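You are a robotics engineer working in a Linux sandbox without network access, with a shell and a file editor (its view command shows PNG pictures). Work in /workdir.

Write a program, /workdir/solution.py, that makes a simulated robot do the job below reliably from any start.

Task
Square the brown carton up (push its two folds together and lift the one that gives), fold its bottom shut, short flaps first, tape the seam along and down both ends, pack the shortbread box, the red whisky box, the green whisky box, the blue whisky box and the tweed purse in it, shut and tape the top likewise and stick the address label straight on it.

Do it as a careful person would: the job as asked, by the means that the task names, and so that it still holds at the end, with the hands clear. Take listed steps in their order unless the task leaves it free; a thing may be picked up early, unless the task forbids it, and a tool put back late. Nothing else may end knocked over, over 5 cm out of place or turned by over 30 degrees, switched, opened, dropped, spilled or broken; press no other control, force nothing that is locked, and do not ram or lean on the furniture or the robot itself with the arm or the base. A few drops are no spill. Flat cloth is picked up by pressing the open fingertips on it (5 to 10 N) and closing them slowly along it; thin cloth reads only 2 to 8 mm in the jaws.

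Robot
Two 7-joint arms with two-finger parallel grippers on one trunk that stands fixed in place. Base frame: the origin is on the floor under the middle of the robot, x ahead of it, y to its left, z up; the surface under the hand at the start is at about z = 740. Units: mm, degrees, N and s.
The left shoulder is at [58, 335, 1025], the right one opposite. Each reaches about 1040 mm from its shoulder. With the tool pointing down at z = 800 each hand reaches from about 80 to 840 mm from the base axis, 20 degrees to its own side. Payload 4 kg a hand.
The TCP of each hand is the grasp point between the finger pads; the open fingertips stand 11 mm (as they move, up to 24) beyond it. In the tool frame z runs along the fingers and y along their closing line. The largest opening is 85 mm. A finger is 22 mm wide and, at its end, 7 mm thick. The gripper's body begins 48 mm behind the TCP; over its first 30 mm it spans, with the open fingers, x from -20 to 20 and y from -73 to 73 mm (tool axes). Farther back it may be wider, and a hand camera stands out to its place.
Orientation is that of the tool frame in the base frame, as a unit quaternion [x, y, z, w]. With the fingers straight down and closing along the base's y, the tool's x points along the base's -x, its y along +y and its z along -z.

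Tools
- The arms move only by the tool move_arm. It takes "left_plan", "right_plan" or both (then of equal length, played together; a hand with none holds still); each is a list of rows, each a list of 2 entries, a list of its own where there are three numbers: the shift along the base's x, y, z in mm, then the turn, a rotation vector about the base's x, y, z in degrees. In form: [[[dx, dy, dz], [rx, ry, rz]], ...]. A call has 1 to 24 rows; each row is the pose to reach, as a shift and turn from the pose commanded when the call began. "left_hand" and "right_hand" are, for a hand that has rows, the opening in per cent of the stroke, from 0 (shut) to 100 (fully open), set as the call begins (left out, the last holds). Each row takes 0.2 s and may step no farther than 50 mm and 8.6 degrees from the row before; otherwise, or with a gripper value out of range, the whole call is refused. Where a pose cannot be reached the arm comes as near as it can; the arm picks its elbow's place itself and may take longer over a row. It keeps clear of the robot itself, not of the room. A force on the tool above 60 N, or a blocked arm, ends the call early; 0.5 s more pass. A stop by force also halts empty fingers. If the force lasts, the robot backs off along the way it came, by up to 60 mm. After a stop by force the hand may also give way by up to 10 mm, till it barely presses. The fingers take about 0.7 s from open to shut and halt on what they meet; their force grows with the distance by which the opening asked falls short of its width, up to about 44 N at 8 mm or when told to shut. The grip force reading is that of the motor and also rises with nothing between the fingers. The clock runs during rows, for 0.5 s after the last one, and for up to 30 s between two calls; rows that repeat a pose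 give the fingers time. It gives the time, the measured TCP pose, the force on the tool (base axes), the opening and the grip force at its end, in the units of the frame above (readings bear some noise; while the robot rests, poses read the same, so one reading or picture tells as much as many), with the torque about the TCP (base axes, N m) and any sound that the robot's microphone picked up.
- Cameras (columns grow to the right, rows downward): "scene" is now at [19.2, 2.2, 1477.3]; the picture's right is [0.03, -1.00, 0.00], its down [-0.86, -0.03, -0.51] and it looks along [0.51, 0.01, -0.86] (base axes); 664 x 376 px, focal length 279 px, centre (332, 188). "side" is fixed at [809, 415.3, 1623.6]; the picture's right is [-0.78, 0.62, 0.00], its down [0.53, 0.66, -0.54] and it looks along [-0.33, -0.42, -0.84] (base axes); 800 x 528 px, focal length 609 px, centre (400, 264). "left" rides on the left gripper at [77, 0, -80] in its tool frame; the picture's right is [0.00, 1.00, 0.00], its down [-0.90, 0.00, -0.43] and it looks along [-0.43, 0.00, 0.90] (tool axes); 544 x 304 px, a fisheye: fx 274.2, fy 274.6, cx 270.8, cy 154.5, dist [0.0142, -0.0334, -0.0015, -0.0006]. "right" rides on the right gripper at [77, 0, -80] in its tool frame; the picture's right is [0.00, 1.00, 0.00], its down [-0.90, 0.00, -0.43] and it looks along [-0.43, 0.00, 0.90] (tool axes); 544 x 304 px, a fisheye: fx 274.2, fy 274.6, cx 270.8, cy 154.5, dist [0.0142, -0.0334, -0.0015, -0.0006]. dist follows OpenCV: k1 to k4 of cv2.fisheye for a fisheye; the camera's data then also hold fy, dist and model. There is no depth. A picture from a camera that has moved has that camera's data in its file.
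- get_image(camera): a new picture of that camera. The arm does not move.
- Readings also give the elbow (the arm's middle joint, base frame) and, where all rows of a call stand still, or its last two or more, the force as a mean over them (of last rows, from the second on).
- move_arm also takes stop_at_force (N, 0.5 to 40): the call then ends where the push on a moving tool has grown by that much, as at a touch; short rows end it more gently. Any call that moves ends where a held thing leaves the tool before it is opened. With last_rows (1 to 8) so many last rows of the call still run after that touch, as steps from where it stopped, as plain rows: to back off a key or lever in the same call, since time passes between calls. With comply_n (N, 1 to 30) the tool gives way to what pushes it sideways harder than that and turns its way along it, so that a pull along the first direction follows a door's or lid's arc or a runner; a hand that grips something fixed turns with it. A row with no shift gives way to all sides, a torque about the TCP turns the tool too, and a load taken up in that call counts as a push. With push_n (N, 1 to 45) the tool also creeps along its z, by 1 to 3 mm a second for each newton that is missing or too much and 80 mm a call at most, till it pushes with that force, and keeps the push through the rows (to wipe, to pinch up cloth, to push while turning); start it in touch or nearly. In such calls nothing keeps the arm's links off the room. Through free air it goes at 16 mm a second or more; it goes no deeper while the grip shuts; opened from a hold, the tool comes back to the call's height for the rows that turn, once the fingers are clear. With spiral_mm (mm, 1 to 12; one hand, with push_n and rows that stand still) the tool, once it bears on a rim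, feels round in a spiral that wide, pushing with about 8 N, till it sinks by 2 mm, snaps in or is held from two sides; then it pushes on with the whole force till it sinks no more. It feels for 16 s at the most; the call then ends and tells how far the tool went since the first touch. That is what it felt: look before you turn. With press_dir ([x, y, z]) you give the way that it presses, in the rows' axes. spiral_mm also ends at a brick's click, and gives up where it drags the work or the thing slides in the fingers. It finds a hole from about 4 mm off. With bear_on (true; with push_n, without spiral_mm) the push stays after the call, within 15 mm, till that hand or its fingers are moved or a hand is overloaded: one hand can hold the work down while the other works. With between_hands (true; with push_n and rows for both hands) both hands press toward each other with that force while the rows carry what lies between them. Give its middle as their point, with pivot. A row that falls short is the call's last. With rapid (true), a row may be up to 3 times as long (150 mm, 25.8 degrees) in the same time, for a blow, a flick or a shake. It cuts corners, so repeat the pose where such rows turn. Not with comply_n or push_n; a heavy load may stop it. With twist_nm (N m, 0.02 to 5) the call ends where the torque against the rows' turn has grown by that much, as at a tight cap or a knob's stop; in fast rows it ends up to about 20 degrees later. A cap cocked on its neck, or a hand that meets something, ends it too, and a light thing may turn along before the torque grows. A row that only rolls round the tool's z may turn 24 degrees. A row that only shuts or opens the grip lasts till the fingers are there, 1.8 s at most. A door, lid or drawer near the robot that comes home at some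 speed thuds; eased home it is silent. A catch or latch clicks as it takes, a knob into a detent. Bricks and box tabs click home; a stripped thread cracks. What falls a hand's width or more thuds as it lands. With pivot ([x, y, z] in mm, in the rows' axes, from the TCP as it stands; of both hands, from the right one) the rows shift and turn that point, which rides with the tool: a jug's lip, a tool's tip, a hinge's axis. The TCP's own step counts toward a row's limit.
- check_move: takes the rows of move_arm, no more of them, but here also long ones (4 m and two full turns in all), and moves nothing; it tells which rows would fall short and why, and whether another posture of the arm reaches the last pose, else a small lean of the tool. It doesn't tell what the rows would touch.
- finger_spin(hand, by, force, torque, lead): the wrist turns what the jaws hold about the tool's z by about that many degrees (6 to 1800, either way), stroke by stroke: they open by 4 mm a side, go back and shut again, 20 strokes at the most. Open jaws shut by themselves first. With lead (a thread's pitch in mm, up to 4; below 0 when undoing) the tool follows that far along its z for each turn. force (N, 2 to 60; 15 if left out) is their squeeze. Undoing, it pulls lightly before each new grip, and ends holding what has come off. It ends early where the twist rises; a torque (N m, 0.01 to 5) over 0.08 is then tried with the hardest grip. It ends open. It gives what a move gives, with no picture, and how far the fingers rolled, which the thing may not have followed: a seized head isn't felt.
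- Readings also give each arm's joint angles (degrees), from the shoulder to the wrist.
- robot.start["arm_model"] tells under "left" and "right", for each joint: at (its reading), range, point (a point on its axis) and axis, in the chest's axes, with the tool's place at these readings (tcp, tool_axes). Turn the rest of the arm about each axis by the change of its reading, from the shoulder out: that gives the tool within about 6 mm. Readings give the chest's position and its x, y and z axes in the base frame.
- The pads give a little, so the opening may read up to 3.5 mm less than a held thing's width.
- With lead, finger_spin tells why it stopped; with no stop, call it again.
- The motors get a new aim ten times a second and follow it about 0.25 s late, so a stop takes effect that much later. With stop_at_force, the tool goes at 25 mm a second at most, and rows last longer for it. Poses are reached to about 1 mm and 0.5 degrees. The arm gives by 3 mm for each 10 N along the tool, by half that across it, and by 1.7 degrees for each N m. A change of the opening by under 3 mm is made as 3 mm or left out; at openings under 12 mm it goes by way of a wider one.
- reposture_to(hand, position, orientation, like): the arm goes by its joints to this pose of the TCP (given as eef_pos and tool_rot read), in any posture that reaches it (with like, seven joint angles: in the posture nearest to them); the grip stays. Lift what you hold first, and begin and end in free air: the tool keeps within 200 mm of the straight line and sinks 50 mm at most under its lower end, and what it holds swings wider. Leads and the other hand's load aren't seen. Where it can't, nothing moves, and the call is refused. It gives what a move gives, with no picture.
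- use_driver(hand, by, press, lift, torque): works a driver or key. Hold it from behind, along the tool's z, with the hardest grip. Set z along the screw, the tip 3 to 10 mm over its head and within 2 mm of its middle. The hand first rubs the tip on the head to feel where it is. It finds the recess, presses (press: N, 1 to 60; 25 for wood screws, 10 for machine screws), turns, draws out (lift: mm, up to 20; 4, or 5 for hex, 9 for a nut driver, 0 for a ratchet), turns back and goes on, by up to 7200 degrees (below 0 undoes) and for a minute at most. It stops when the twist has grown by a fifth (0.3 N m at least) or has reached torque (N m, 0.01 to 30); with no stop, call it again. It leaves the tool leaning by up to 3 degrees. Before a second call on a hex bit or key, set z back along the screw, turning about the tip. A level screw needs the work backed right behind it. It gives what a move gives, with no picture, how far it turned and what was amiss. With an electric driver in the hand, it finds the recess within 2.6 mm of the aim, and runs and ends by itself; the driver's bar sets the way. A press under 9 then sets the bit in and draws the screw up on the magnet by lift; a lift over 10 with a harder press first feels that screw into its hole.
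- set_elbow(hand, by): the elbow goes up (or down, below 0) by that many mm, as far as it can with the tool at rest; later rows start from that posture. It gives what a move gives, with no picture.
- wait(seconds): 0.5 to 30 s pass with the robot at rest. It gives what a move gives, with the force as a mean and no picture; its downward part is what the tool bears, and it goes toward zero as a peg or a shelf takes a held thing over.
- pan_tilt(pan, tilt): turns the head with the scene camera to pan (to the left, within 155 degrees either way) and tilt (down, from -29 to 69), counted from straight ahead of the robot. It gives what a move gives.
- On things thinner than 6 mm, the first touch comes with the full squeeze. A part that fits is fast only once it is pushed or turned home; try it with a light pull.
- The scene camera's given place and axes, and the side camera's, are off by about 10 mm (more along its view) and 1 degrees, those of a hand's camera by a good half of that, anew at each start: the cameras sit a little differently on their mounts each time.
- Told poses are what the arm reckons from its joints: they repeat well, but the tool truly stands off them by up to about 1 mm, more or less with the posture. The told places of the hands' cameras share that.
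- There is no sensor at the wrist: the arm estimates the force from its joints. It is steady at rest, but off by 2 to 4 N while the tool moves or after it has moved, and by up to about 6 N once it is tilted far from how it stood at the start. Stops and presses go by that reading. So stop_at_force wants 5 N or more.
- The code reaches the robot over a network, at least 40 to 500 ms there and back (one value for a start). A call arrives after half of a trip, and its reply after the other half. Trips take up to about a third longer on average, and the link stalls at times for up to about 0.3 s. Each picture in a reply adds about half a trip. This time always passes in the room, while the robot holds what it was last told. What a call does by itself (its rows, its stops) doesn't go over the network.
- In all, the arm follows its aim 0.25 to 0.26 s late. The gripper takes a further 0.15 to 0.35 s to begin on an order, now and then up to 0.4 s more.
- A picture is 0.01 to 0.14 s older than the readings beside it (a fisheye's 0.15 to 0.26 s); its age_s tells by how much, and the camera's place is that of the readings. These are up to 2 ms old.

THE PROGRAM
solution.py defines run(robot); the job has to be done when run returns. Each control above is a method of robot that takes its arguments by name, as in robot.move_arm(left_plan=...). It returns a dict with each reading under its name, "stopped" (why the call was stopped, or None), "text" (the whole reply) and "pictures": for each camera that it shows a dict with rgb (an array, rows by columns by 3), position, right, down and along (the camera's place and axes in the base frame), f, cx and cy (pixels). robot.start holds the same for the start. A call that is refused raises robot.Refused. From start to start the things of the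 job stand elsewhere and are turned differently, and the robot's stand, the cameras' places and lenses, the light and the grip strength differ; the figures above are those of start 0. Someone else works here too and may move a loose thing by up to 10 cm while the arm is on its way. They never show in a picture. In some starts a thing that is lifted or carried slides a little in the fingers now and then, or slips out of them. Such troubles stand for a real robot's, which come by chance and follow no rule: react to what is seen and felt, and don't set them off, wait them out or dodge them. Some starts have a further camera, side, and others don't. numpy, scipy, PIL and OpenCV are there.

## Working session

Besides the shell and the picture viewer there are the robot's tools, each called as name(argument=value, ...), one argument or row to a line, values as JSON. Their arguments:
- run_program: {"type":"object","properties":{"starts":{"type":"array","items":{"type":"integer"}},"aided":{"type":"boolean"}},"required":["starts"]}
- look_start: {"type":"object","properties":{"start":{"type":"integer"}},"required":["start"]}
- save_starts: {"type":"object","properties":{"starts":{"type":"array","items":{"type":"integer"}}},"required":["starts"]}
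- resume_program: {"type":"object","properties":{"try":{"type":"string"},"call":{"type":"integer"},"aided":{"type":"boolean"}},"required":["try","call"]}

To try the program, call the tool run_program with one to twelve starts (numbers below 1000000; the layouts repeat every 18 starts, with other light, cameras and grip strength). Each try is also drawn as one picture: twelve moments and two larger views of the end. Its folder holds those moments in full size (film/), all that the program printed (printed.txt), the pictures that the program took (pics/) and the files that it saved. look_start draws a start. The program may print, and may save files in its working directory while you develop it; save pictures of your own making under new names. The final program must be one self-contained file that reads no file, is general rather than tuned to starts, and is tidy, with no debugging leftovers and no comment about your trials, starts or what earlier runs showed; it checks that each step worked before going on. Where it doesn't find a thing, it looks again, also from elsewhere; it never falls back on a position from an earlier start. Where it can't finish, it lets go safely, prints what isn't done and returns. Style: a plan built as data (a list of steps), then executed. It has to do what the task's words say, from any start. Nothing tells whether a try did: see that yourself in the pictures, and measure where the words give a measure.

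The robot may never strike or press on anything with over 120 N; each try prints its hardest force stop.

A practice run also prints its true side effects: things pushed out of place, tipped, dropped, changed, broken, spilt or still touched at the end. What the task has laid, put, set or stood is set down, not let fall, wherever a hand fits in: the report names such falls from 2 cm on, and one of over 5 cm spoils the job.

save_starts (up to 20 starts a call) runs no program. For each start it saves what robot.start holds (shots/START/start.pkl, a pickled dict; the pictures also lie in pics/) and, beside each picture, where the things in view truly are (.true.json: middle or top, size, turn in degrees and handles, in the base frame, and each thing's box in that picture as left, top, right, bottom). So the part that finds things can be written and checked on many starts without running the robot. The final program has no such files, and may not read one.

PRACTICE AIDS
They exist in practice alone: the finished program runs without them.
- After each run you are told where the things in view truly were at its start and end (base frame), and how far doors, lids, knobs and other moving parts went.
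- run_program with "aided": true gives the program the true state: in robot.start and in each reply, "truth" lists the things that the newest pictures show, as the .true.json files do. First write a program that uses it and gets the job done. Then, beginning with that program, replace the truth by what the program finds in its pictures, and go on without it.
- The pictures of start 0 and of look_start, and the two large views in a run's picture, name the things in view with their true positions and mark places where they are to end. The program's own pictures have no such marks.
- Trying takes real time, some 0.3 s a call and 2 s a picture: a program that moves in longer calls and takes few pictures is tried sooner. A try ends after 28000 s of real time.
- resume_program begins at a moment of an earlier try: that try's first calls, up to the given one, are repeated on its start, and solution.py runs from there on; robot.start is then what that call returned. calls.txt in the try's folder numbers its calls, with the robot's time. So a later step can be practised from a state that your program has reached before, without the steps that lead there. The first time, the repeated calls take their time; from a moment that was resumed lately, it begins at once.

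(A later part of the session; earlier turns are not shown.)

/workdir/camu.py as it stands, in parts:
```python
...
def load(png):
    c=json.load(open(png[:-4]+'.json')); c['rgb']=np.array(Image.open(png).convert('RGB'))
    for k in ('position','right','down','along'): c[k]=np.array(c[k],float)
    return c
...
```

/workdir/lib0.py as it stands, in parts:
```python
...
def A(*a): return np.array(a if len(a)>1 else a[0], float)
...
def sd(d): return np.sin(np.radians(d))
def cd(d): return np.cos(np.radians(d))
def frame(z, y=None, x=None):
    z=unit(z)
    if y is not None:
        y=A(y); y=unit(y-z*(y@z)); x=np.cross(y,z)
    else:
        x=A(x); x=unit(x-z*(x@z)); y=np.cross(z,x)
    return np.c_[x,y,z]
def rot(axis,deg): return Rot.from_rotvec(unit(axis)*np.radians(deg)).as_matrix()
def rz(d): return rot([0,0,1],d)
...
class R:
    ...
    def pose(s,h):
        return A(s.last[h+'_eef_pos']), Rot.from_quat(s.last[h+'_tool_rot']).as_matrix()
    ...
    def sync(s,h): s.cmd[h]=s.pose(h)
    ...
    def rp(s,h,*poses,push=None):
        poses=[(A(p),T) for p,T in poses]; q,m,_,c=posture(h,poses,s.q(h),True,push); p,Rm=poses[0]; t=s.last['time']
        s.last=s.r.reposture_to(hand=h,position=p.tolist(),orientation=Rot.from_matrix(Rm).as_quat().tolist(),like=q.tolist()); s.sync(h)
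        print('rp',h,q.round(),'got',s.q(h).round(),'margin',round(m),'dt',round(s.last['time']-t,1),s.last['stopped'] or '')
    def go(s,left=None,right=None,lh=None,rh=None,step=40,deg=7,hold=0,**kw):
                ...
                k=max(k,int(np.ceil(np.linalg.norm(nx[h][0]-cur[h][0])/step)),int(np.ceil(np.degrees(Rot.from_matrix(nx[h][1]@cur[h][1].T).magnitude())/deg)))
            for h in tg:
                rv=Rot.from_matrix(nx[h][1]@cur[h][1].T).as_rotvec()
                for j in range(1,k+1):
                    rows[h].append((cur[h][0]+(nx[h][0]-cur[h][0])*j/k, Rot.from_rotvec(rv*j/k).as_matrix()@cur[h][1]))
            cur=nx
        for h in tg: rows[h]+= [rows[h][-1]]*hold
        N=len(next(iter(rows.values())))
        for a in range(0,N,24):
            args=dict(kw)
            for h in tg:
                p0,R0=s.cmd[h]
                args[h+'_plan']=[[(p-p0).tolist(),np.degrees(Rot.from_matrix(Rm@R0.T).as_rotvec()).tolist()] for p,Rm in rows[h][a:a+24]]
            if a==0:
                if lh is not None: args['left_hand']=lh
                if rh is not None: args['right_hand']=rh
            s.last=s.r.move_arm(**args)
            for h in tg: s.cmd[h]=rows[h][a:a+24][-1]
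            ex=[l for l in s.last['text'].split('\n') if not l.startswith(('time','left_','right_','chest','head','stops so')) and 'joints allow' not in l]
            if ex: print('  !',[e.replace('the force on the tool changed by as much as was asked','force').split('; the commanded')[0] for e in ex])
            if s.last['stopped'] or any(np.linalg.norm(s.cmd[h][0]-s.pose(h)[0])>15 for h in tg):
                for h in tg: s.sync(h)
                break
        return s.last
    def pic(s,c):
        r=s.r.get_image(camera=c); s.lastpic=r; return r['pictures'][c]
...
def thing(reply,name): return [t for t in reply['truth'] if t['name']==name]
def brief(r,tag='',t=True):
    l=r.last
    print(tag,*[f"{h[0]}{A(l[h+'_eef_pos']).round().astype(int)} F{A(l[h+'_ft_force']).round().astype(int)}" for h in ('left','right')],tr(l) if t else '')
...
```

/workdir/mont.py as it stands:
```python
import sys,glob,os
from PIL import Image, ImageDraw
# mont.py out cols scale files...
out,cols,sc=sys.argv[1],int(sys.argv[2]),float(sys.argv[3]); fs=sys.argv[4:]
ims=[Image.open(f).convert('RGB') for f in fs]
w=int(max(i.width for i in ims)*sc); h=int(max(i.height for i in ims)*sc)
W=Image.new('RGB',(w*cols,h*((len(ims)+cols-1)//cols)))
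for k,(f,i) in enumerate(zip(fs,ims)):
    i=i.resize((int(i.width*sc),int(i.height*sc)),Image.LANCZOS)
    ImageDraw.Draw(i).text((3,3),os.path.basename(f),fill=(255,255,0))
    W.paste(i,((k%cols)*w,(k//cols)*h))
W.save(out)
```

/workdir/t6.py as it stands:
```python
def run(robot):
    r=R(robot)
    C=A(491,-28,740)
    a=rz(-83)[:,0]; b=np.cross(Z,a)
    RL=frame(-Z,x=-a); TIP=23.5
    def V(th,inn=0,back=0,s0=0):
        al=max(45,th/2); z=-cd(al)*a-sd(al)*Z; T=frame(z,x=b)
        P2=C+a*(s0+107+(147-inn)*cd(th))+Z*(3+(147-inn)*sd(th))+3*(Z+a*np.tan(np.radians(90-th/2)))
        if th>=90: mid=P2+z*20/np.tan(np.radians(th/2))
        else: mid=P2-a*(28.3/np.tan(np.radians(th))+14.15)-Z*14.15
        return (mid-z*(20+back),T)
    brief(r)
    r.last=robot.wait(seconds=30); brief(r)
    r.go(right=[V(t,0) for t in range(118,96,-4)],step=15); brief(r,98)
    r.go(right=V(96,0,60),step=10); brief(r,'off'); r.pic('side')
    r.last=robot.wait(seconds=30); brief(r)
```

```bash
cd /workdir
cat tab.py | head -30; python3 - <<'E'
import json,glob,numpy as np
for s in range(18):
    T={}
    for f in glob.glob(f'/workdir/shots/{s}/pics/*.true.json'):
        t=json.load(open(f)); t=t if isinstance(t,list) else t['things']
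        for x in t: T[(x['name'],tuple(x.get('centre',[0])))]=x
    g=lambda n:[x for k,x in T.items() if k[0]==n]
    f=lambda x:f"({x['centre'][0]:.0f},{x['centre'][1]:.0f},{x['yaw']:.0f})"
    st=g('oak stave')
    print(s,'C',*map(f,g('brown carton')),'G',*map(f,g('red tape gun')),'L',*map(f,g('address label')),'I',*[f(x) for n in('shortbread box','whisky box','tweed purse') for x in g(n)],'st',max(x['centre'][1] for x in st) if st else '')
E
```

```text
import json,glob,pickle,sys
for i in map(int,sys.argv[1:]):
    th={}
    for f in glob.glob(f'shots/{i}/pics/*.true.json'):
        for t in json.load(open(f))['things']:
            if 'connector' in t['name']: continue
            th[(t['name'],tuple(t.get('centre',t.get('top'))))]=t
    d=pickle.load(open(f'shots/{i}/start.pkl','rb'))
    print('==',i,list(d['pictures']),d['left_eef_pos'],d['right_eef_pos'],d['chest position'],d['head pan, tilt'])
    for k in sorted(th):
        t=th[k]
        if 'flap' in k[0]: continue
        print('  ',k[0],k[1],t.get('size',''),t.get('yaw',''),t.get('foot_top_z',''),t.get('handles',''),t.get('pivot',''),t.get('now',''))
0 C (483,-17,-86) G (486,-361,-9) L (710,-386,-101) I (566,215,-105) (333,197,94) (403,183,-85) (678,57,-149) (722,212,54) st 
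1 C (442,50,-95) G (438,-291,-5) L (657,-332,-95) I (674,105,13) (348,270,-96) (417,263,-94) (487,257,-97) (627,5,-96) st 
2 C (503,200,-87) G L (770,-147,-87) I (741,212,91) (379,404,-88) (448,408,-86) (706,312,17) (761,431,-17) st 
3 C (564,-60,-97) G (552,-400,-7) L (769,-447,-97) I (694,136,-95) (513,110,0) (784,-35,32) (597,207,163) (798,201,-124) st 
4 C (480,131,4) G L (765,-155,-64) I (680,500,-70) (317,423,-78) (405,397,-74) (504,387,-80) (592,363,-105) st 
5 C (451,76,-94) G (456,-265,-4) L (675,-300,-94) I (559,239,-25) (352,294,-94) (422,289,-92) (638,70,-131) (674,221,-114) st 
6 C (448,8,-90) G L (749,-342,-99) I (636,251,98) (360,249,66) (452,199,-78) (534,253,-87) (789,277,38) st 
7 C (506,-77,-122) G (488,-399,-5) L (778,-406,-106) I (630,142,-91) (406,213,-94) (519,160,-128) (711,135,67) (738,-56,-144) st 
8 C G L (796,-270,-91) I (706,-25,-172) (372,222,84) (474,318,-120) (642,304,-123) (772,371,23) st 
9 C (559,115,-94) G L (786,-260,-94) I (816,100,-112) (459,332,-94) (529,328,-92) (668,284,28) (803,240,94) st 
10 C (389,147,-91) G (410,-193,-1) L (631,-218,-91) I (490,382,77) (327,381,-165) (626,224,68) (419,356,-93) (648,407,45) st 
11 C (479,141,-90) G L (739,-281,-70) I (685,18,-166) (340,303,-85) (424,339,-84) (491,332,-94) (683,195,-112) st 
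12 C (452,-11,-83) G L (736,-338,-116) I (515,255,-69) (348,138,10) (335,237,-129) (660,213,98) (670,10,10) st 
13 C (441,85,-87) G (486,-253,3) L (708,-263,-87) I (562,400,-172) (318,290,-88) (388,293,-86) (622,166,-57) (494,293,-140) st 
14 C (482,162,-51) G L (842,-158,-102) I (742,459,-78) (373,352,95) (511,377,-44) (647,376,-37) (750,201,32) st 
15 C (419,43,-93) G L (754,-369,-119) I (775,290,-63) (402,238,-102) (466,235,-93) (562,213,-93) (711,54,100) st 
16 C (469,168,-86) G L (745,-172,-86) I (665,208,137) (340,369,-86) (409,374,-84) (479,379,-87) (657,433,-124) st 
17 C (436,135,-86) G L (712,-205,-86) I (523,366,89) (367,321,-84) (630,197,173) (446,347,-87) (680,380,-28) st 
```

```bash
cd /workdir && python3 mont.py v/m.png 3 0.55 $(for s in 2 4 6 7 8 11 12 14 15; do ls shots/$s/pics/*side.png; done)
```

```text
(no output)
```

View /workdir/v/m.png

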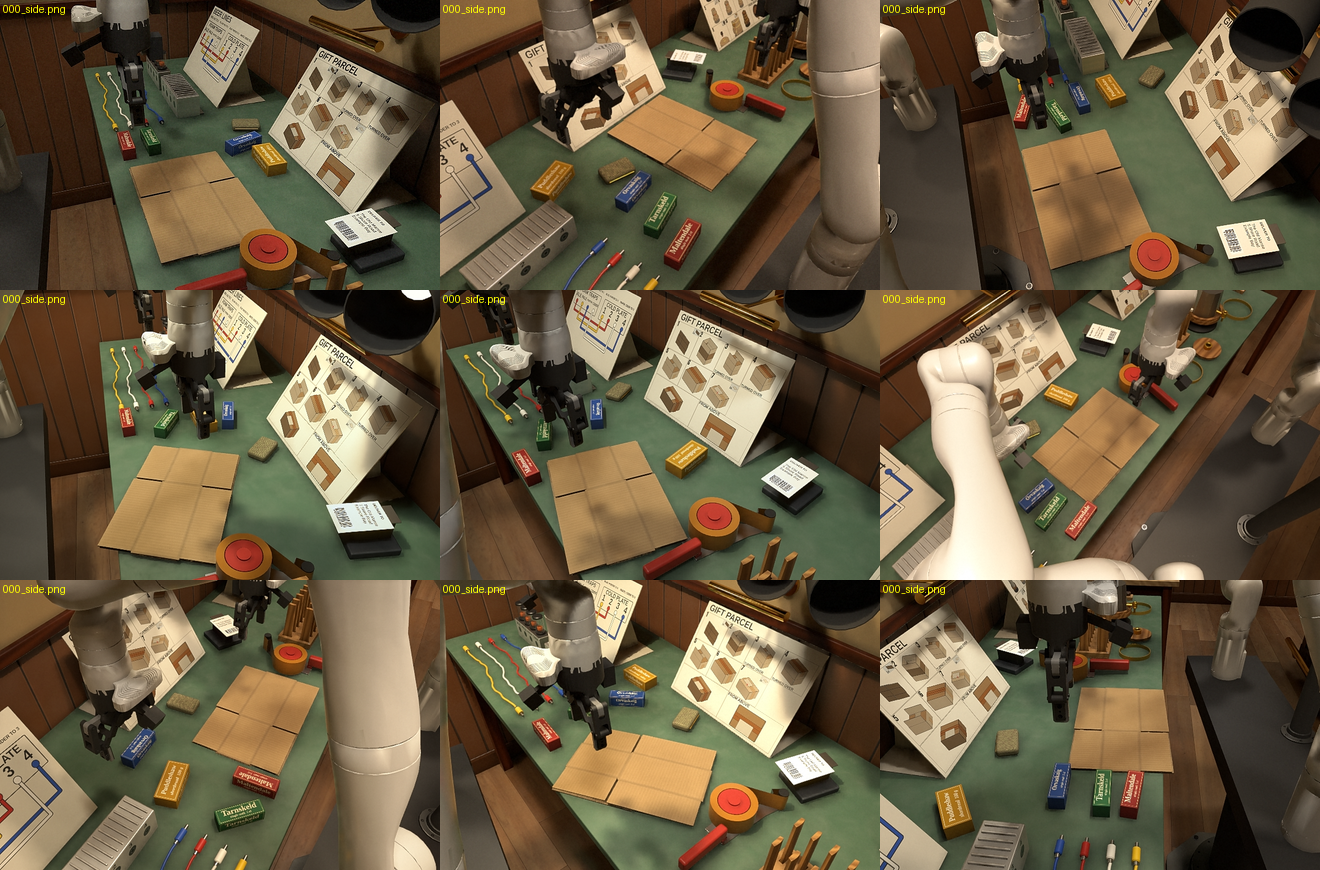

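```bash
cd /workdir
cat >> lib0.py <<'E'
TAB=740.
def tipz(w): return 23.5-0.92*(56.9-np.sqrt(57.15**2-(w/2-5)**2))
def touch(p,T,n,w=0):
    """tool pose whose fingertip edge leading along n lies at p"""
    s=np.clip(T[:,0]@n*30,-1,1)
    return (A(p)-T@A(11*s,0,tipz(w)),T)
def squeeze(r,L,Rr,n,**kw):
    rows={}
    for h,P in (('left',L),('right',Rr)):
        p0,R0=r.cmd[h]
        rows[h+'_plan']=[[(p-p0).tolist(),np.degrees(Rot.from_matrix(Rm@R0.T).as_rotvec()).tolist()] for p,Rm in P]
    r.last=r.r.move_arm(push_n=n,between_hands=True,**rows,**kw); r.sync('left'); r.sync('right')
    if r.last['stopped']: print('  !',r.last['stopped'])
def square(r,C,yaw):
    a=rz(yaw)[:,0]; b=np.cross(Z,a)
    RL=frame(-Z,x=-a); RR=frame(-Z,x=a)
    def L(s,t,h=0.8): T=rot(b,-t)@RL; return (C+a*s+Z*(h+22*sd(t))-T@A(-11,0,23.5),T)
    def Rr(s,h,t=0): T=rot(b,t)@RR; return (C+a*s+Z*h-T@A(-11,0,23.5),T)
    def V(th,inn=0,back=0):
        al=max(45,th/2); z=-cd(al)*a-sd(al)*Z; T=frame(z,x=b)
        P2=C+a*(110+(150-inn)*cd(th))+Z*(3+(150-inn)*sd(th))+3*(Z+a*np.tan(np.radians(90-max(th,80)/2)))
        mid=P2+z*20/np.tan(np.radians(th/2)) if th>=90 else P2-a*(28.3/np.tan(np.radians(th))+14.15)-Z*14.15
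        return (mid-z*(22+back),T)
    r.go(left=r.cmd['left'],right=r.cmd['right'],lh=40,rh=40)
    r.rp('left',L(-117,6,90),L(-117,6),push=a); r.rp('right',Rr(266,90,-4),Rr(266,1,-4),push=a)
    r.go(left=L(-117,6,10),right=Rr(266,10,-4)); r.go(left=L(-117,6),right=Rr(266,1,-4),step=5)
    r.go(left=L(-106,6),right=Rr(256,1,-4),step=5)
    for n,dz,dx,k in ((42,12,0,8),(22,35,-6,8),(6,6,-2,4)):
        pr,Tr=r.cmd['right']
        squeeze(r,[r.cmd['left']]*k,[(pr+(Z*dz+a*dx)*(i+1)/k,Tr) for i in range(k)],n); brief(r,n)
    C=C+a*((r.pose('left')[0]+r.pose('left')[1]@A(-11,0,23.5)-C)@a+111)
    arc=lambda th: Rr(110+150*cd(th)+3*sd(th),150*sd(th)-5)
    ths=range(30,101,5)
    r.go(left=[L(-111-2*sd(t),np.clip(t-40,6,25)) for t in ths],right=[arc(t) for t in ths],step=20,hold=6); brief(r,100)
    r.go(right=[arc(t) for t in range(95,44,-10)]+[Rr(250,200)],step=25); brief(r,'rest')
    r.go(right=r.cmd['right'],rh=47)
    r.rp('right',V(52,0,50),V(90),V(131))
    r.go(right=V(52),step=12); brief(r,'V')
    r.go(right=[V(t,3*(t-52)/38) for t in range(54,91,6)],step=20); brief(r,90)
    r.go(left=[L(-140,25,30),L(-250,25,200)])
    r.go(right=[V(t,3*(t<110)) for t in range(96,133,6)],step=20); brief(r,132)
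    r.last=r.r.wait(seconds=8)
    r.go(right=[V(t,2*(t<110)) for t in range(126,89,-6)],step=20); brief(r,90)
    r.go(right=V(90,0,70),step=15); brief(r,'off')
    return C
def rollposes(M,a,ph,gap,tau=35):
    b=np.cross(Z,a); d=-Z*cd(ph)+b*sd(ph); out=[]
    for s in (1,-1):
        z=s*a*cd(tau)+d*sd(tau); T=frame(z,x=-d)
        out.append(touch(M-s*a*(113+gap),T,s*a,85))
    return out
def roll(r,M,a,h1,clear,M1=None):
    ph0=42; M1=A(*(M if M1 is None else M1)[:2],TAB+h1); top=TAB+clear
    path=[(M,ph0),(A(M[0],M[1],M[2]+15),ph0)]
    for k in range(1,13):
        f=k/12; p=M+(M1-M)*f; p[2]=TAB+clear(90*f)+12 if callable(clear) else 0
        path.append((p,ph0-90*f))
    return path
E
python3 - <<'E'
s=open('/workdir/lib0.py').read()
i=s.index('def roll(r,')
s=s[:i]+'''def roll(r,M,a,up,down,M1=None):
    """M: middle of the walls; up/down: reach of the carton from M after / before, along the tube"""
    ph0=42; M1=M.copy() if M1 is None else M1
    hs=(M[2]-TAB,up); path=[]
    for k in range(0,14):
        f=k/13; p=M+(M1-M)*f; p[2]=TAB+hs[0]*cd(90*f)+hs[1]*sd(90*f)+10
        path.append((p,ph0-90*f))
    end=A(M1[0],M1[1],TAB+up)
    P=[rollposes(p,a,ph,0) for p,ph in path]
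    pre=rollposes(M,a,ph0,25); r.go(left=r.cmd['left'],right=r.cmd['right'],lh=100,rh=100)
    for i,h in enumerate(('left','right')):
        r.rp(h,(pre[i][0]+Z*70-pre[i][1][:,2]*20,pre[i][1]),pre[i],*[p[i] for p in P[::4]],P[-1][i])
    r.go(left=pre[0],right=pre[1]); g=rollposes(M,a,ph0,0); r.go(left=g[0],right=g[1],step=8); brief(r,'at')
    squeeze(r,[r.cmd['left']]*5,[r.cmd['right']]*5,15); brief(r,'sq')
    off=[r.cmd[h][0]-g[i][0] for i,h in enumerate(('left','right'))]; off=[a*(o@a) for o in off]; print(off)
    squeeze(r,[(p[0][0]+off[0],p[0][1]) for p in P],[(p[1][0]+off[1],p[1][1]) for p in P],15); brief(r,'rolled')
    squeeze(r,[(r.cmd['left'][0]-Z*k,r.cmd['left'][1]) for k in (3,6,8,10,11)],[(r.cmd['right'][0]-Z*k,r.cmd['right'][1]) for k in (3,6,8,10,11)],12); brief(r,'down')
    g=rollposes(end,a,ph0-90,25); r.go(left=g[0],right=g[1],step=8); brief(r,'let go')
    return end+(off[0]+off[1])/2
'''
open('/workdir/lib0.py','w').write(s)
E
cat > t7.py <<'E'
def run(robot):
    r=R(robot); c=thing(robot.start,'brown carton')[0]; yaw=c['yaw']; a=rz(yaw)[:,0]
    C=square(r,A(*c['centre'][:2],TAB),yaw); r.pic('side')
    M=roll(r,C+Z*78,a,125.5,0); print(M); r.pic('side'); r.last=robot.wait(seconds=1); brief(r)
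E
cat lib0.py t7.py > solution.py
```

```text
(no output)
```

run_program(
  starts=[0],
  aided=true,
)

```text
start 0: the program ran to its end; ended at 105 s after 32 calls; force stops 0; side effects: none; picture: runs/020_start0/film.png
truly, at the start (base frame, mm): brown carton middle [483.0, -17.0, 742.0], turned -86.0 degrees; shortbread box middle [566.0, 215.0, 758.0], turned -105.0 degrees; brown carton inside top [439.0, -21.0, 818.0], turned -86.0 degrees; whisky box middle [333.0, 197.0, 758.0], turned 94.0 degrees; whisky box middle [403.0, 183.0, 758.0], turned -85.0 degrees; whisky box middle [678.0, 57.0, 758.0], turned -149.0 degrees; tweed purse middle [722.0, 212.0, 752.0], turned 54.0 degrees; address label middle [710.0, -386.0, 815.0], turned -101.0 degrees; brown carton back bottom flap middle [406.0, -173.0, 751.0], turned to 0.0 degrees (shut 90.0, open 0.0); brown carton back wall middle [495.0, -167.0, 751.0], turned to 178.0 degrees (shut 90.0, open 0.0); blue connector middle [495.0, 341.0, 748.0], turned 176.0 degrees; red connector middle [445.0, 344.0, 748.0], turned 176.0 degrees; white connector middle [395.0, 347.0, 748.0], turned 176.0 degrees; brown carton back top flap middle [583.0, -160.0, 751.0], turned to 0.0 degrees (shut 90.0, open 0.0); yellow connector middle [348.0, 350.0, 748.0], turned 176.0 degrees; red tape gun middle [486.0, -361.0, 769.0], turned -9.0 degrees
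truly, at the end (base frame, mm): brown carton middle [438.0, 97.0, 742.0], turned -83.0 degrees; shortbread box middle [561.0, 273.0, 758.0], turned -104.0 degrees; brown carton inside top [393.0, 92.0, 818.0], turned -83.0 degrees; whisky box middle [312.0, 247.0, 758.0], turned 96.0 degrees; whisky box middle [378.0, 258.0, 758.0], turned -83.0 degrees; whisky box middle [678.0, 57.0, 758.0], turned -149.0 degrees; tweed purse middle [722.0, 212.0, 752.0], turned 54.0 degrees; address label middle [710.0, -386.0, 815.0], turned -101.0 degrees; brown carton left wall middle [431.0, 149.0, 791.0], turned to 38.1 degrees (shut 90.0, open 0.0); brown carton left top flap middle [515.0, 159.0, 791.0], turned to 1.4 degrees (shut 90.0, open 0.0); brown carton right wall middle [459.0, -72.0, 789.0], turned to 38.1 degrees (shut 90.0, open 0.0); brown carton front top flap middle [526.0, 108.0, 742.0], turned to 0.0 degrees (shut 90.0, open 0.0); brown carton right top flap middle [543.0, -61.0, 788.0], turned to -0.0 degrees (shut 90.0, open 0.0); brown carton left bottom flap middle [347.0, 138.0, 791.0], turned to 1.1 degrees (shut 90.0, open 0.0); brown carton back wall middle [453.0, -20.0, 838.0], turned to 141.9 degrees (shut 90.0, open 0.0); brown carton back top flap middle [541.0, -9.0, 838.0], turned to 0.2 degrees (shut 90.0, open 0.0)
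truly, parts that move: brown carton back bottom flap turns from 90 (shut) to 0 (open) degrees: 0 at the start, 0 to 0 on the way, 0 at the end; brown carton back wall turns from 90 (shut) to 0 (open) degrees: 178 at the start, 58.1 to 178 on the way, 141.9 at the end; brown carton back top flap turns from 90 (shut) to 0 (open) degrees: 0 at the start, 0 to 0.2 on the way, 0.2 at the end; brown carton left wall turns from 90 (shut) to 0 (open) degrees: 2 at the start, 2 to 121.9 on the way, 38.1 at the end; brown carton left top flap turns from 90 (shut) to 0 (open) degrees: 0 at the start, 0 to 1.6 on the way, 1.4 at the end; brown carton left bottom flap turns from 90 (shut) to 0 (open) degrees: 0 at the start, 0 to 1.1 on the way, 1.1 at the end; brown carton front top flap turns from 90 (shut) to 0 (open) degrees: 0 at the start, 0 to 0.1 on the way, 0 at the end; brown carton front bottom flap turns from 90 (shut) to 0 (open) degrees: 0 at the start, 0 to 0.1 on the way, 0 at the end
=20.9 in[439,-20,818]
6 l[475 106 764] F[0 6 4] r[ 501 -277  820] F[ 0 -6  0] Bb=0 Bt=0 Bw=157.7 C[484,-18,743]y-86t0 Fb=0 Lb=0 Lt=0 Lw=22.3 in[439,-21,819]
100 l[475 114 766] F[ 0  8 -2] r[ 490 -118  906] F[  1 -10   0] Bb=0 Bt=0 Bw=60.9 C[487,-56,758]y-86t3 Fb=0 Ft=0 Lb=0 Lt=0 Lw=119.1 in[442,-64,835]
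rest l[473 110 766] F[1 2 0] r[ 501 -276  964] F[ 0  1 -1] Bb=0 Bw=120.2 C[484,-25,742]y-86t0 Fb=0.1 Ft=0 Lb=0 Lt=0 Lw=59.8 in[439,-28,818]
rp right [-46.  49. -50. 100. -11.  53.  16.] got [-45.  50. -50.  98. -11.  53.  17.] margin 40 dt 6.7 
V l[474 111 767] F[2 2 1] r[ 496 -205  867] F[ 1 -4  6] Bb=0 Bt=0 Bw=127.3 C[484,-18,742]y-86t0 Fb=0.1 Ft=0 Lb=0 Lt=0 Lw=52.7 in[439,-22,818]
90 l[473 112 766] F[1 5 1] r[ 491 -133  897] F[ 2 -4  7] Bb=0 Bt=0 Bw=89.2 C[484,-21,742]y-86t0 Fb=0.1 Ft=0 Lb=0 Lt=0 Lw=90.8 in[439,-25,818]
  ! ['stopped in row 6 (right hand): the held thing left the tool']
132 l[463 247 966] F[ 0  0 -1] r[486 -57 884] F[ 1 -2  2] Bb=0 Bt=0 Bw=58.1 C[484,-19,742]y-86t0 Fb=0.1 Ft=0 Lb=0 Lt=0 Lw=121.9 in[439,-22,818]
90 l[463 247 966] F[ 0  0 -2] r[ 491 -131  898] F[1 0 6] Bb=0 Bt=0 Bw=87.8 C[483,-19,742]y-86t0 Fb=0.1 Ft=0 Lb=0 Lt=0 Lw=92.2 in[439,-22,818]
off l[463 247 966] F[ 0  0 -2] r[ 495 -182  947] F[1 0 0] Bb=0 Bt=0 Bw=106.4 C[483,-19,742]y-86t0 Lb=0 Lt=0 Lw=73.6 in[439,-22,818]
rp left [ -7.  42.   9. 139.  75. -71.  46.] got [ -6.  41.  10. 139.  75. -71.  46.] margin 6 dt 8.5 
rp right [-26.  43.  -9. 126.  96. -59.  34.] got [-28.  43. -10. 125.  96. -58.  34.] margin 19 dt 6.6 
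at l[473 126 814] F[-8 30  8] r[ 504 -166  822] F[  8 -32  15] Bb=0 Bw=131.9 C[476,52,742]y-81t0 Fb=0 Ft=0.1 Lb=0.9 Lt=1.6 Lw=48.1 Rt=-0 in[431,46,818]
sq l[475 127 817] F[-2 12  5] r[ 503 -169  820] F[ 10 -18  13] Bb=0 Bw=133 C[475,52,742]y-82t0 Fb=0 Ft=0.1 Lb=0.9 Lt=1.6 Lw=47.1 Rt=-0 in[431,46,818]
[array([-1.2, 17. , -0. ]), array([  1.6, -23.3,   0. ])]
rolled l[474  86 872] F[ 1 -2 -1] r[ 481 -123  870] F[ 2 -1  2] Bb=0 Bt=0 Bw=148.2 C[439,96,743]y-83t1 Ft=0 Lb=1.1 Lt=1.6 Lw=31.8 Rt=-0 in[395,90,820]
down l[473  67 860] F[ 2  0 -1] r[ 481 -105  859] F[ 2 -5  2] Bb=0 Bt=0.2 Bw=153.9 C[438,98,743]y-83t1 Ft=0 Lb=1.1 Lt=1.4 Lw=26.1 Rt=-0 in[393,91,820]
let go l[471 136 864] F[ 1 -3  0] r[ 491 -170  864] F[1 0 1] Bt=0.2 Bw=142 C[438,97,742]y-83t0 Fb=0 Ft=0 Lb=1.1 Lt=1.4 Lw=38 Rt=-0 in[393,92,818]
[483.3 -21.3 865.5]
 l[471 135 864] F[ 1 -3  0] r[ 491 -170  864] F[1 0 1] Bt=0.2 Bw=141.9 C[438,97,742]y-83t0 Fb=0 Ft=0 Lb=1.1 Lt=1.4 Lw=38.1 Rt=-0 in[393,92,818]
```

View /workdir/runs/020_start0/film.png

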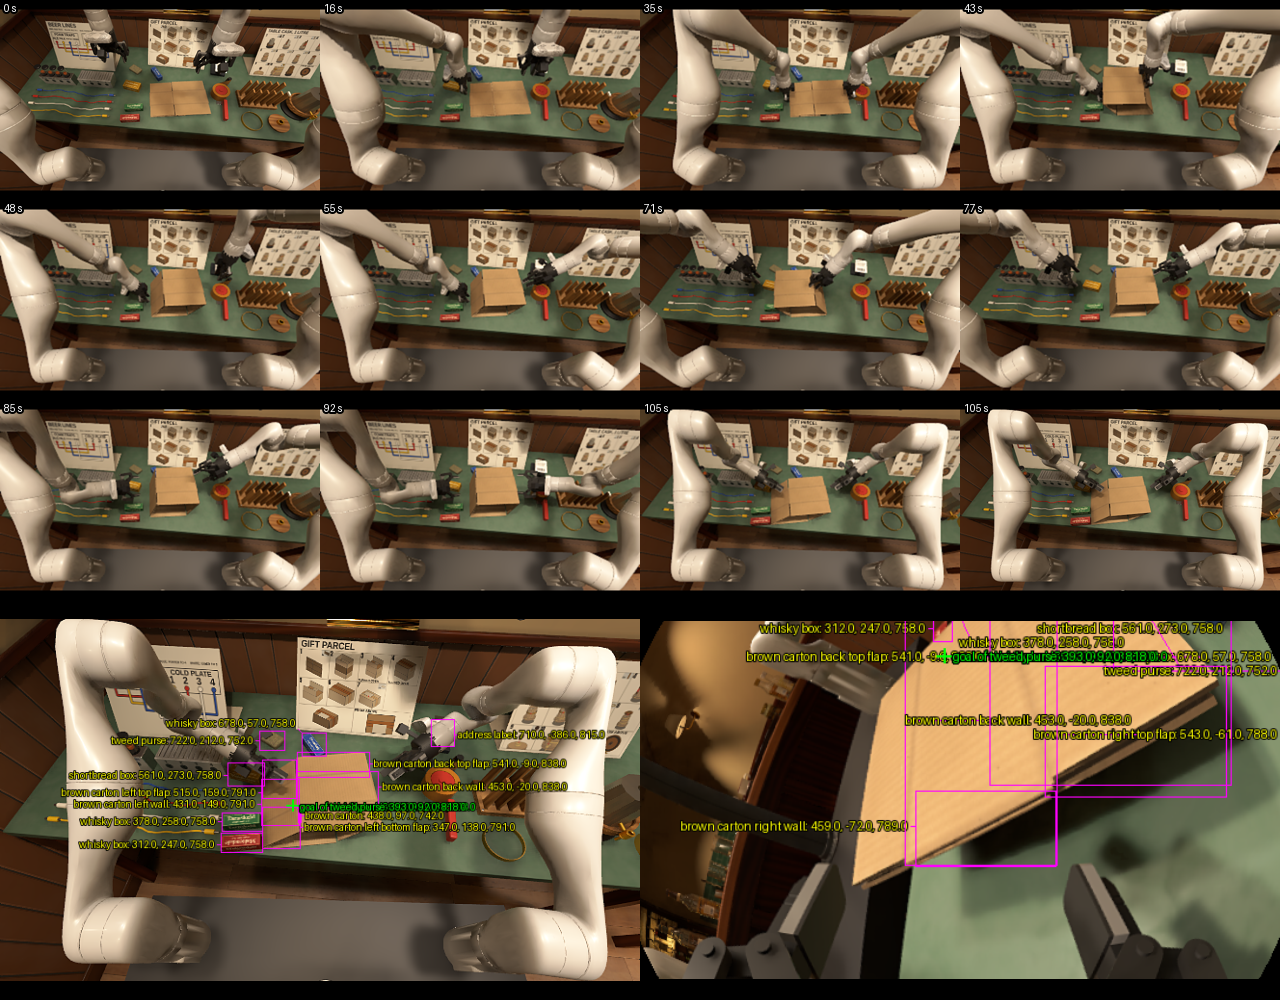

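```bash
cd /workdir && python3 - <<'E'
s=open('lib0.py').read()
s=s.replace("""        for a in range(0,N,24):
            args=dict(kw)""","""        a=0
        while a<N:
            args=dict(kw)""")
s=s.replace("""            if s.last['stopped'] or any(""","""            st=s.last['stopped'] or ''
            if 'left the tool' in st:
                import re; k=int(re.search(r'row (\\d+)',s.last['text']).group(1)); print(s.last['text'].split('\\n')[0][:300])
                for h in tg: s.sync(h)
                a+=max(1,k-1); continue
            a+=24
            if s.last['stopped'] or any(""")
s=s.replace("ths=range(30,101,5)","ths=range(30,86,5)").replace("range(95,44,-10)","range(80,34,-10)").replace("step=20,hold=6); brief(r,100)","step=20,hold=12); brief(r,85)")
s=s.replace("V(52,0,50)","V(48,0,50)").replace("V(52)","V(48)").replace("3*(t-52)/38","3*(t-48)/42")
s=s.replace("ph0=42;","ph0=28;").replace("pre=rollposes(M,a,ph0,25)","pre=rollposes(M,a,ph0,60)").replace("pre[i][0]+Z*70-pre[i][1][:,2]*20","pre[i][0]+Z*60")
s=s.replace("g=rollposes(M,a,ph0,0); r.go(left=g[0],right=g[1],step=8)","g=rollposes(M,a,ph0,0); r.go(left=g[0],right=g[1],step=10)")
open('lib0.py','w').write(s)
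E
cat lib0.py t7.py > solution.py
```

```text
(no output)
```

run_program(
  starts=[0],
  aided=true,
)

```text
start 0: the program ran to its end; ended at 106 s after 32 calls; force stops 0; side effects: none; picture: runs/021_start0/film.png
truly, at the start (base frame, mm): brown carton middle [483.0, -17.0, 742.0], turned -86.0 degrees; shortbread box middle [566.0, 215.0, 758.0], turned -105.0 degrees; brown carton inside top [439.0, -21.0, 818.0], turned -86.0 degrees; whisky box middle [333.0, 197.0, 758.0], turned 94.0 degrees; whisky box middle [403.0, 183.0, 758.0], turned -85.0 degrees; whisky box middle [678.0, 57.0, 758.0], turned -149.0 degrees; tweed purse middle [722.0, 212.0, 752.0], turned 54.0 degrees; address label middle [710.0, -386.0, 815.0], turned -101.0 degrees; brown carton back bottom flap middle [406.0, -173.0, 751.0], turned to 0.0 degrees (shut 90.0, open 0.0); brown carton back wall middle [495.0, -167.0, 751.0], turned to 178.0 degrees (shut 90.0, open 0.0); blue connector middle [495.0, 341.0, 748.0], turned 176.0 degrees; red connector middle [445.0, 344.0, 748.0], turned 176.0 degrees; white connector middle [395.0, 347.0, 748.0], turned 176.0 degrees; brown carton back top flap middle [583.0, -160.0, 751.0], turned to 0.0 degrees (shut 90.0, open 0.0); yellow connector middle [348.0, 350.0, 748.0], turned 176.0 degrees; red tape gun middle [486.0, -361.0, 769.0], turned -9.0 degrees
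truly, at the end (base frame, mm): brown carton middle [483.0, -15.0, 742.0], turned -86.0 degrees; shortbread box middle [566.0, 215.0, 758.0], turned -105.0 degrees; brown carton inside top [439.0, -18.0, 818.0], turned -86.0 degrees; whisky box middle [333.0, 197.0, 758.0], turned 94.0 degrees; whisky box middle [403.0, 183.0, 758.0], turned -85.0 degrees; whisky box middle [678.0, 57.0, 758.0], turned -149.0 degrees; tweed purse middle [722.0, 212.0, 752.0], turned 54.0 degrees; address label middle [710.0, -386.0, 815.0], turned -101.0 degrees; brown carton back wall middle [493.0, -162.0, 778.0], turned to 167.4 degrees (shut 90.0, open 0.0); brown carton back bottom flap middle [404.0, -167.0, 778.0], turned to 0.0 degrees (shut 90.0, open 0.0); brown carton back top flap middle [582.0, -156.0, 778.0], turned to 0.0 degrees (shut 90.0, open 0.0); brown carton right bottom flap middle [411.0, -204.0, 758.0], turned to -0.0 degrees (shut 90.0, open 0.0); brown carton right top flap middle [580.0, -193.0, 758.0], turned to -0.0 degrees (shut 90.0, open 0.0); brown carton left wall middle [481.0, 22.0, 762.0], turned to 12.6 degrees (shut 90.0, open 0.0); brown carton left bottom flap middle [396.0, 16.0, 762.0], turned to 0.0 degrees (shut 90.0, open 0.0); brown carton left top flap middle [566.0, 27.0, 762.0], turned to 0.0 degrees (shut 90.0, open 0.0)
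truly, parts that move: brown carton back bottom flap turns from 90 (shut) to 0 (open) degrees: 0 at the start, 0 to 0 on the way, 0 at the end; brown carton back wall turns from 90 (shut) to 0 (open) degrees: 178 at the start, 90.4 to 178 on the way, 167.4 at the end; brown carton back top flap turns from 90 (shut) to 0 (open) degrees: 0 at the start, 0 to 0 on the way, 0 at the end; brown carton left wall turns from 90 (shut) to 0 (open) degrees: 2 at the start, 2 to 89.6 on the way, 12.6 at the end; brown carton left top flap turns from 90 (shut) to 0 (open) degrees: 0 at the start, 0 to 0 on the way, 0 at the end; brown carton left bottom flap turns from 90 (shut) to 0 (open) degrees: 0 at the start, 0 to 0 on the way, 0 at the end; brown carton front top flap turns from 90 (shut) to 0 (open) degrees: 0 at the start, 0 to 0 on the way, 0 at the end; brown carton front bottom flap turns from 90 (shut) to 0 (open) degrees: 0 at the start, 0 to 0 on the way, 0 at the end
l[476 105 765] F[-4 24  7] r[ 501 -278  815] F[  0 -18   3] Bb=0 Bt=0 Bw=159 C[484,-18,742]y-86t0 Fb=0 Lb=0 Lt=0 Lw=21 in[440,-21,818]
6 l[475 106 764] F[0 7 4] r[ 501 -277  820] F[ 1 -5  0] Bb=0 Bt=0 Bw=157.9 C[484,-18,743]y-86t0 Fb=0 Lb=0 Lt=0 Lw=22.1 in[440,-21,819]
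85 l[473 111 766] F[ 1  1 -2] r[ 493 -152  908] F[ 0 -2 -1] Bb=0 Bt=0 Bw=90.4 C[483,-21,747]y-85t2 Fb=0 Ft=0 Lb=0 Lt=0 Lw=89.6 in[439,-27,824]
rest l[473 110 766] F[ 1 -1 -1] r[ 501 -276  964] F[ 0  1 -1] Bb=0 Bt=0 Bw=144 C[483,-20,744]y-86t1 Fb=0 Ft=0 Lb=0 Lt=0 Lw=36 in[439,-26,821]
rp right [-46.  49. -50. 100. -11.  53.  17.] got [-45.  50. -48.  98. -12.  53.  18.] margin 40 dt 6.8 
V l[473 110 766] F[ 0 -3 -1] r[ 496 -208  860] F[ 2 -1  1] Bb=0 Bt=0 Bw=148.8 C[483,-20,742]y-86t0 Fb=0 Ft=0 Lb=0 Lt=0 Lw=31.2 in[438,-23,818]
90 l[473 110 766] F[ 0 -2 -1] r[ 491 -132  895] F[ 2 -3 -1] Bb=0 Bt=0 Bw=148.8 C[483,-20,742]y-86t0 Fb=0 Ft=0 Lb=0 Lt=0 Lw=31.2 in[438,-23,818]
132 l[463 247 965] F[ 1  0 -2] r[484 -34 870] F[ 2 -1  1] Bb=0 Bt=0 Bw=148.8 C[483,-20,742]y-86t0 Fb=0 Ft=0 Lb=0 Lt=0 Lw=31.2 in[438,-23,818]
90 l[463 247 965] F[ 1  0 -1] r[ 490 -132  896] F[ 2 -1  1] Bb=0 Bt=0 Bw=148.8 C[483,-20,742]y-86t0 Fb=0 Ft=0 Lb=0 Lt=0 Lw=31.2 in[438,-23,818]
off l[463 247 965] F[ 2  0 -1] r[ 494 -182  948] F[ 1  1 -1] Bb=0 Bt=0 Bw=148.8 C[483,-20,742]y-86t0 Lw=31.2 in[438,-23,818]
rp left [ -9.  41.   9. 131.  88. -65.  23.] got [-11.  41.   7. 131.  88. -64.  23.] margin 14 dt 7.2 
rp right [-59.  65. -64. 117. -13.  24. 138.] got [-59.  67. -64. 115.  -9.  24. 134.] margin 25 dt 7.1 
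at l[475 109 816] F[ 2  1 -1] r[ 494 -145  815] F[ 3 -3  1] Bb=0 Bt=0 Bw=167.8 C[483,-15,742]y-86t0 Fb=0 Lb=0 Lt=0 Lw=12.2 Rt=-0 in[439,-18,818]
sq l[476  92 816] F[2 1 0] r[ 492 -128  815] F[ 2 -3  1] Bb=0 Bt=0 Bw=167.9 C[483,-15,742]y-86t0 Fb=0 Lb=0 Lt=0 Lw=12.1 Rt=-0 in[439,-18,818]
[array([  1.3, -18. ,   0. ]), array([-1.2, 17.7, -0. ])]
rolled l[478  30 874] F[1 0 0] r[484 -67 874] F[ 2 -1  4] Bb=0 Bt=0 Bw=167.4 C[483,-15,742]y-86t0 Fb=0 Ft=0 Lb=0 Lt=0 Lw=12.6 in[439,-18,818]
down l[479  10 863] F[0 0 0] r[483 -48 863] F[ 1 -3  2] Bb=0 Bt=0 Bw=167.4 C[483,-15,742]y-86t0 Fb=0 Ft=0 Lb=0 Lt=0 Lw=12.6 in[439,-18,818]
let go l[470 135 864] F[ 0 -4 -1] r[ 491 -171  865] F[0 0 2] Bb=0 Bt=0 Bw=167.4 C[483,-15,742]y-86t0 Fb=0 Lb=0 Lt=0 Lw=12.6 Rt=-0 in[439,-18,818]
[483.1 -18.4 865.5]
 l[470 135 864] F[ 0 -4 -1] r[ 491 -171  865] F[0 0 1] Bb=0 Bt=0 Bw=167.4 C[483,-15,742]y-86t0 Fb=0 Lb=0 Lt=0 Lw=12.6 Rt=-0 in[439,-18,818]
```

```bash
cd /workdir && python3 - <<'E'
s=open('lib0.py').read()
i=s.index("    def V(th,inn=0,back=0):"); j=s.index("    r.go(left=r.cmd['left'],right=r.cmd['right'],lh=40")
s=s[:i]+'''    def V(th,inn=0,back=0):
        al=60; z=-cd(al)*a-sd(al)*Z; T=frame(z,x=b); y=-sd(al)*a+cd(al)*Z
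        P2=C+a*(110+(150-inn)*cd(th))+Z*(3+(150-inn)*sd(th))+3*(Z+a*np.tan(np.radians(90-max(th,80)/2)))
        mid=P2-20*(a/np.tan(np.radians(max(th,al)))+Z)+20*y
        return (mid-z*22+(a*0.7+Z*0.7)*back,T)
'''+s[j:]
s=s.replace("V(48,0,50)","V(28,0,70)").replace("r.go(right=V(48),step=12)","r.go(right=[V(28,0,25),V(28)],step=12)").replace("V(t,3*(t-48)/42) for t in range(54,91,6)","V(t,3*np.clip((t-60)/30,0,1)) for t in range(30,91,6)")
s=s.replace("range(80,34,-10)","range(80,19,-10)").replace("+[Rr(250,200)]","+[Rr(265,80),Rr(265,200)]")
open('lib0.py','w').write(s)
E
cat lib0.py t7.py > solution.py
```

```text
(no output)
```

run_program(
  starts=[0],
  aided=true,
)

```text
start 0: the program ran to its end; ended at 111 s after 33 calls; force stops 1, the hardest at 67 N; side effects: parcel left is still touched; parcel right bottom is still touched; picture: runs/022_start0/film.png
truly, at the start (base frame, mm): brown carton middle [483.0, -17.0, 742.0], turned -86.0 degrees; shortbread box middle [566.0, 215.0, 758.0], turned -105.0 degrees; brown carton inside top [439.0, -21.0, 818.0], turned -86.0 degrees; whisky box middle [333.0, 197.0, 758.0], turned 94.0 degrees; whisky box middle [403.0, 183.0, 758.0], turned -85.0 degrees; whisky box middle [678.0, 57.0, 758.0], turned -149.0 degrees; tweed purse middle [722.0, 212.0, 752.0], turned 54.0 degrees; address label middle [710.0, -386.0, 815.0], turned -101.0 degrees; brown carton back bottom flap middle [406.0, -173.0, 751.0], turned to 0.0 degrees (shut 90.0, open 0.0); brown carton back wall middle [495.0, -167.0, 751.0], turned to 178.0 degrees (shut 90.0, open 0.0); blue connector middle [495.0, 341.0, 748.0], turned 176.0 degrees; red connector middle [445.0, 344.0, 748.0], turned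 176.0 degrees; white connector middle [395.0, 347.0, 748.0], turned 176.0 degrees; brown carton back top flap middle [583.0, -160.0, 751.0], turned to 0.0 degrees (shut 90.0, open 0.0); yellow connector middle [348.0, 350.0, 748.0], turned 176.0 degrees; red tape gun middle [486.0, -361.0, 769.0], turned -9.0 degrees
truly, at the end (base frame, mm): brown carton middle [458.0, 68.0, 799.0], turned -63.0 degrees; shortbread box middle [565.0, 254.0, 758.0], turned -102.0 degrees; brown carton inside top [440.0, 73.0, 886.0], turned -63.0 degrees; whisky box middle [331.0, 206.0, 758.0], turned 96.0 degrees; whisky box middle [399.0, 213.0, 758.0], turned -84.0 degrees; whisky box middle [680.0, 57.0, 758.0], turned -149.0 degrees; tweed purse middle [722.0, 212.0, 752.0], turned 54.0 degrees; address label middle [710.0, -386.0, 815.0], turned -101.0 degrees; brown carton left wall middle [448.0, 113.0, 822.0], turned to 21.1 degrees (shut 90.0, open 0.0); brown carton right bottom flap middle [473.0, -115.0, 882.0], turned to 2.3 degrees (shut 90.0, open 0.0); brown carton left top flap middle [521.0, 145.0, 792.0], turned to -1.4 degrees (shut 90.0, open 0.0); brown carton right wall middle [546.0, -84.0, 851.0], turned to 21.1 degrees (shut 90.0, open 0.0); brown carton left bottom flap middle [375.0, 81.0, 852.0], turned to 0.0 degrees (shut 90.0, open 0.0); brown carton back bottom flap middle [460.0, -72.0, 906.0], turned to -1.3 degrees (shut 90.0, open 0.0); brown carton front top flap middle [534.0, 102.0, 769.0], turned to 2.7 degrees (shut 90.0, open 0.0); brown carton front bottom flap middle [382.0, 35.0, 831.0], turned to 0.4 degrees (shut 90.0, open 0.0)
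truly, parts that move: brown carton back bottom flap turns from 90 (shut) to 0 (open) degrees: 0 at the start, -7.3 to 0.6 on the way, -1.3 at the end; brown carton back wall turns from 90 (shut) to 0 (open) degrees: 178 at the start, 72.1 to 178 on the way, 158.9 at the end; brown carton back top flap turns from 90 (shut) to 0 (open) degrees: 0 at the start, -1.2 to 0 on the way, -1.2 at the end; brown carton left wall turns from 90 (shut) to 0 (open) degrees: 2 at the start, 2 to 107.9 on the way, 21.1 at the end; brown carton left top flap turns from 90 (shut) to 0 (open) degrees: 0 at the start, -9.1 to 1.7 on the way, -1.4 at the end; brown carton left bottom flap turns from 90 (shut) to 0 (open) degrees: 0 at the start, 0 to 2.2 on the way, 0 at the end; brown carton front top flap turns from 90 (shut) to 0 (open) degrees: 0 at the start, 0 to 9.9 on the way, 2.7 at the end; brown carton front bottom flap turns from 90 (shut) to 0 (open) degrees: 0 at the start, 0 to 0.4 on the way, 0.4 at the end
in[440,-21,819]
85 l[474 110 766] F[ 3 -1 -2] r[ 492 -152  908] F[ 2 -3 -1] Bb=0 Bt=0 Bw=90.1 C[484,-21,747]y-85t2 Fb=0 Ft=0 Lb=0 Lt=0 Lw=89.9 in[439,-28,824]
rest l[474 110 766] F[ 2 -2 -1] r[ 502 -290  964] F[ 1  1 -1] Bb=0 Bw=143.9 C[483,-21,745]y-86t2 Fb=0 Ft=0 Lb=0 Lt=0 Lw=36.1 in[439,-26,821]
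rp right [-33.  39. -29.  99. -15.  54.  23.] got [-33.  40. -29.  98. -14.  54.  22.] margin 42 dt 7.0 
V l[473 110 766] F[ 2 -2 -1] r[ 499 -246  826] F[ 1 -1  0] Bb=0 Bt=0 Bw=152.3 C[483,-15,742]y-86t0 Fb=0 Lb=0 Lt=0 Lw=27.7 in[438,-18,818]
90 l[474 112 767] F[0 3 1] r[ 491 -124  905] F[ 2 -3  6] Bb=0 Bt=0 Bw=88.8 C[484,-21,742]y-86t0 Fb=0 Ft=0 Lb=0 Lt=0 Lw=91.2 in[439,-24,818]
  ! ['stopped in row 2 (right hand): the held thing left the tool']
time: 63.3
132 l[464 250 966] F[ 0  0 -1] r[485 -28 896] F[-4  8 47] Bb=0 Bt=0 Bw=73.5 C[479,41,742]y-86t0 Fb=0 Ft=0 Lb=2.2 Lt=1.7 Lw=106.5 in[434,37,818]
  ! ['stopped in row 3 (right hand): the force on the tool passed its limit at 67 N (the readings are from after the stop)']
90 l[464 250 965] F[1 0 0] r[488 -30 898] F[2 0 7] Bb=0 Bt=0 Bw=73.2 C[480,41,742]y-85t0 Fb=0 Ft=0 Lb=1.9 Lt=1.5 Lw=106.8 in[436,37,818]
off l[464 250 965] F[1 0 0] r[ 494 -176  951] F[0 0 1] Bb=0 Bt=0 Bw=122.9 C[480,52,742]y-85t0 Lb=1.5 Lt=1.4 Lw=57.1 in[435,48,818]
rp left [ -9.  41.   9. 131.  88. -65.  23.] got [-11.  41.   7. 131.  88. -63.  22.] margin 14 dt 8.3 
rp right [-59.  65. -64. 117. -13.  24. 138.] got [-59.  67. -64. 115. -10.  24. 136.] margin 25 dt 7.2 
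at l[475 112 816] F[-2  5  0] r[ 495 -148  815] F[ 3 -6  0] Bb=0 Bw=125.3 C[493,25,750]y-79t4 Fb=0.2 Ft=0 Lb=1.5 Lt=1.4 Lw=54.7 Rt=-0 in[448,22,827]
sq l[475 104 815] F[-2 11  2] r[ 496 -140  815] F[  5 -11   1] Bb=0.6 Bw=128.6 C[498,22,758]y-76t8 Fb=0.2 Ft=0 Lb=1.5 Lt=1.4 Lw=51.4 Rt=-0 in[452,22,833]
[array([ 0.4, -6. ,  0. ]), array([-0.4,  5.2, -0. ])]
rolled l[478  64 876] F[3 8 6] r[ 486 -101  875] F[  2 -11   3] Bb=-6.2 Bw=178 C[462,79,827]y-63t35 Fb=0.4 Ft=8.1 Lb=0 Lt=-7.3 Lw=2 Rt=-0 in[447,105,910]
down l[479  62 867] F[ 2 10 10] r[ 486 -100  864] F[  2 -15   4] Bb=-7.3 Bw=178 C[461,78,822]y-62t34 Fb=0.4 Ft=9.9 Lb=0 Lt=-9.1 Lw=2 Rt=-0 in[445,103,906]
let go l[466 129 861] F[ 3 -4  1] r[ 488 -164  864] F[0 0 0] Bb=-1.3 Bw=159 C[458,68,799]y-63t23 Fb=0.4 Ft=2.7 Lb=0 Lt=-1.4 Lw=21 Rt=-0 in[440,73,886]
[483.1 -18.6 865.5]
 l[466 129 861] F[ 2 -3  1] r[ 488 -164  864] F[-1 -1  1] Bb=-1.3 Bt=-1.2 Bw=158.9 C[458,68,799]y-63t23 Fb=0.4 Ft=2.7 Lb=0 Lt=-1.4 Lw=21.1 in[440,73,886]
```

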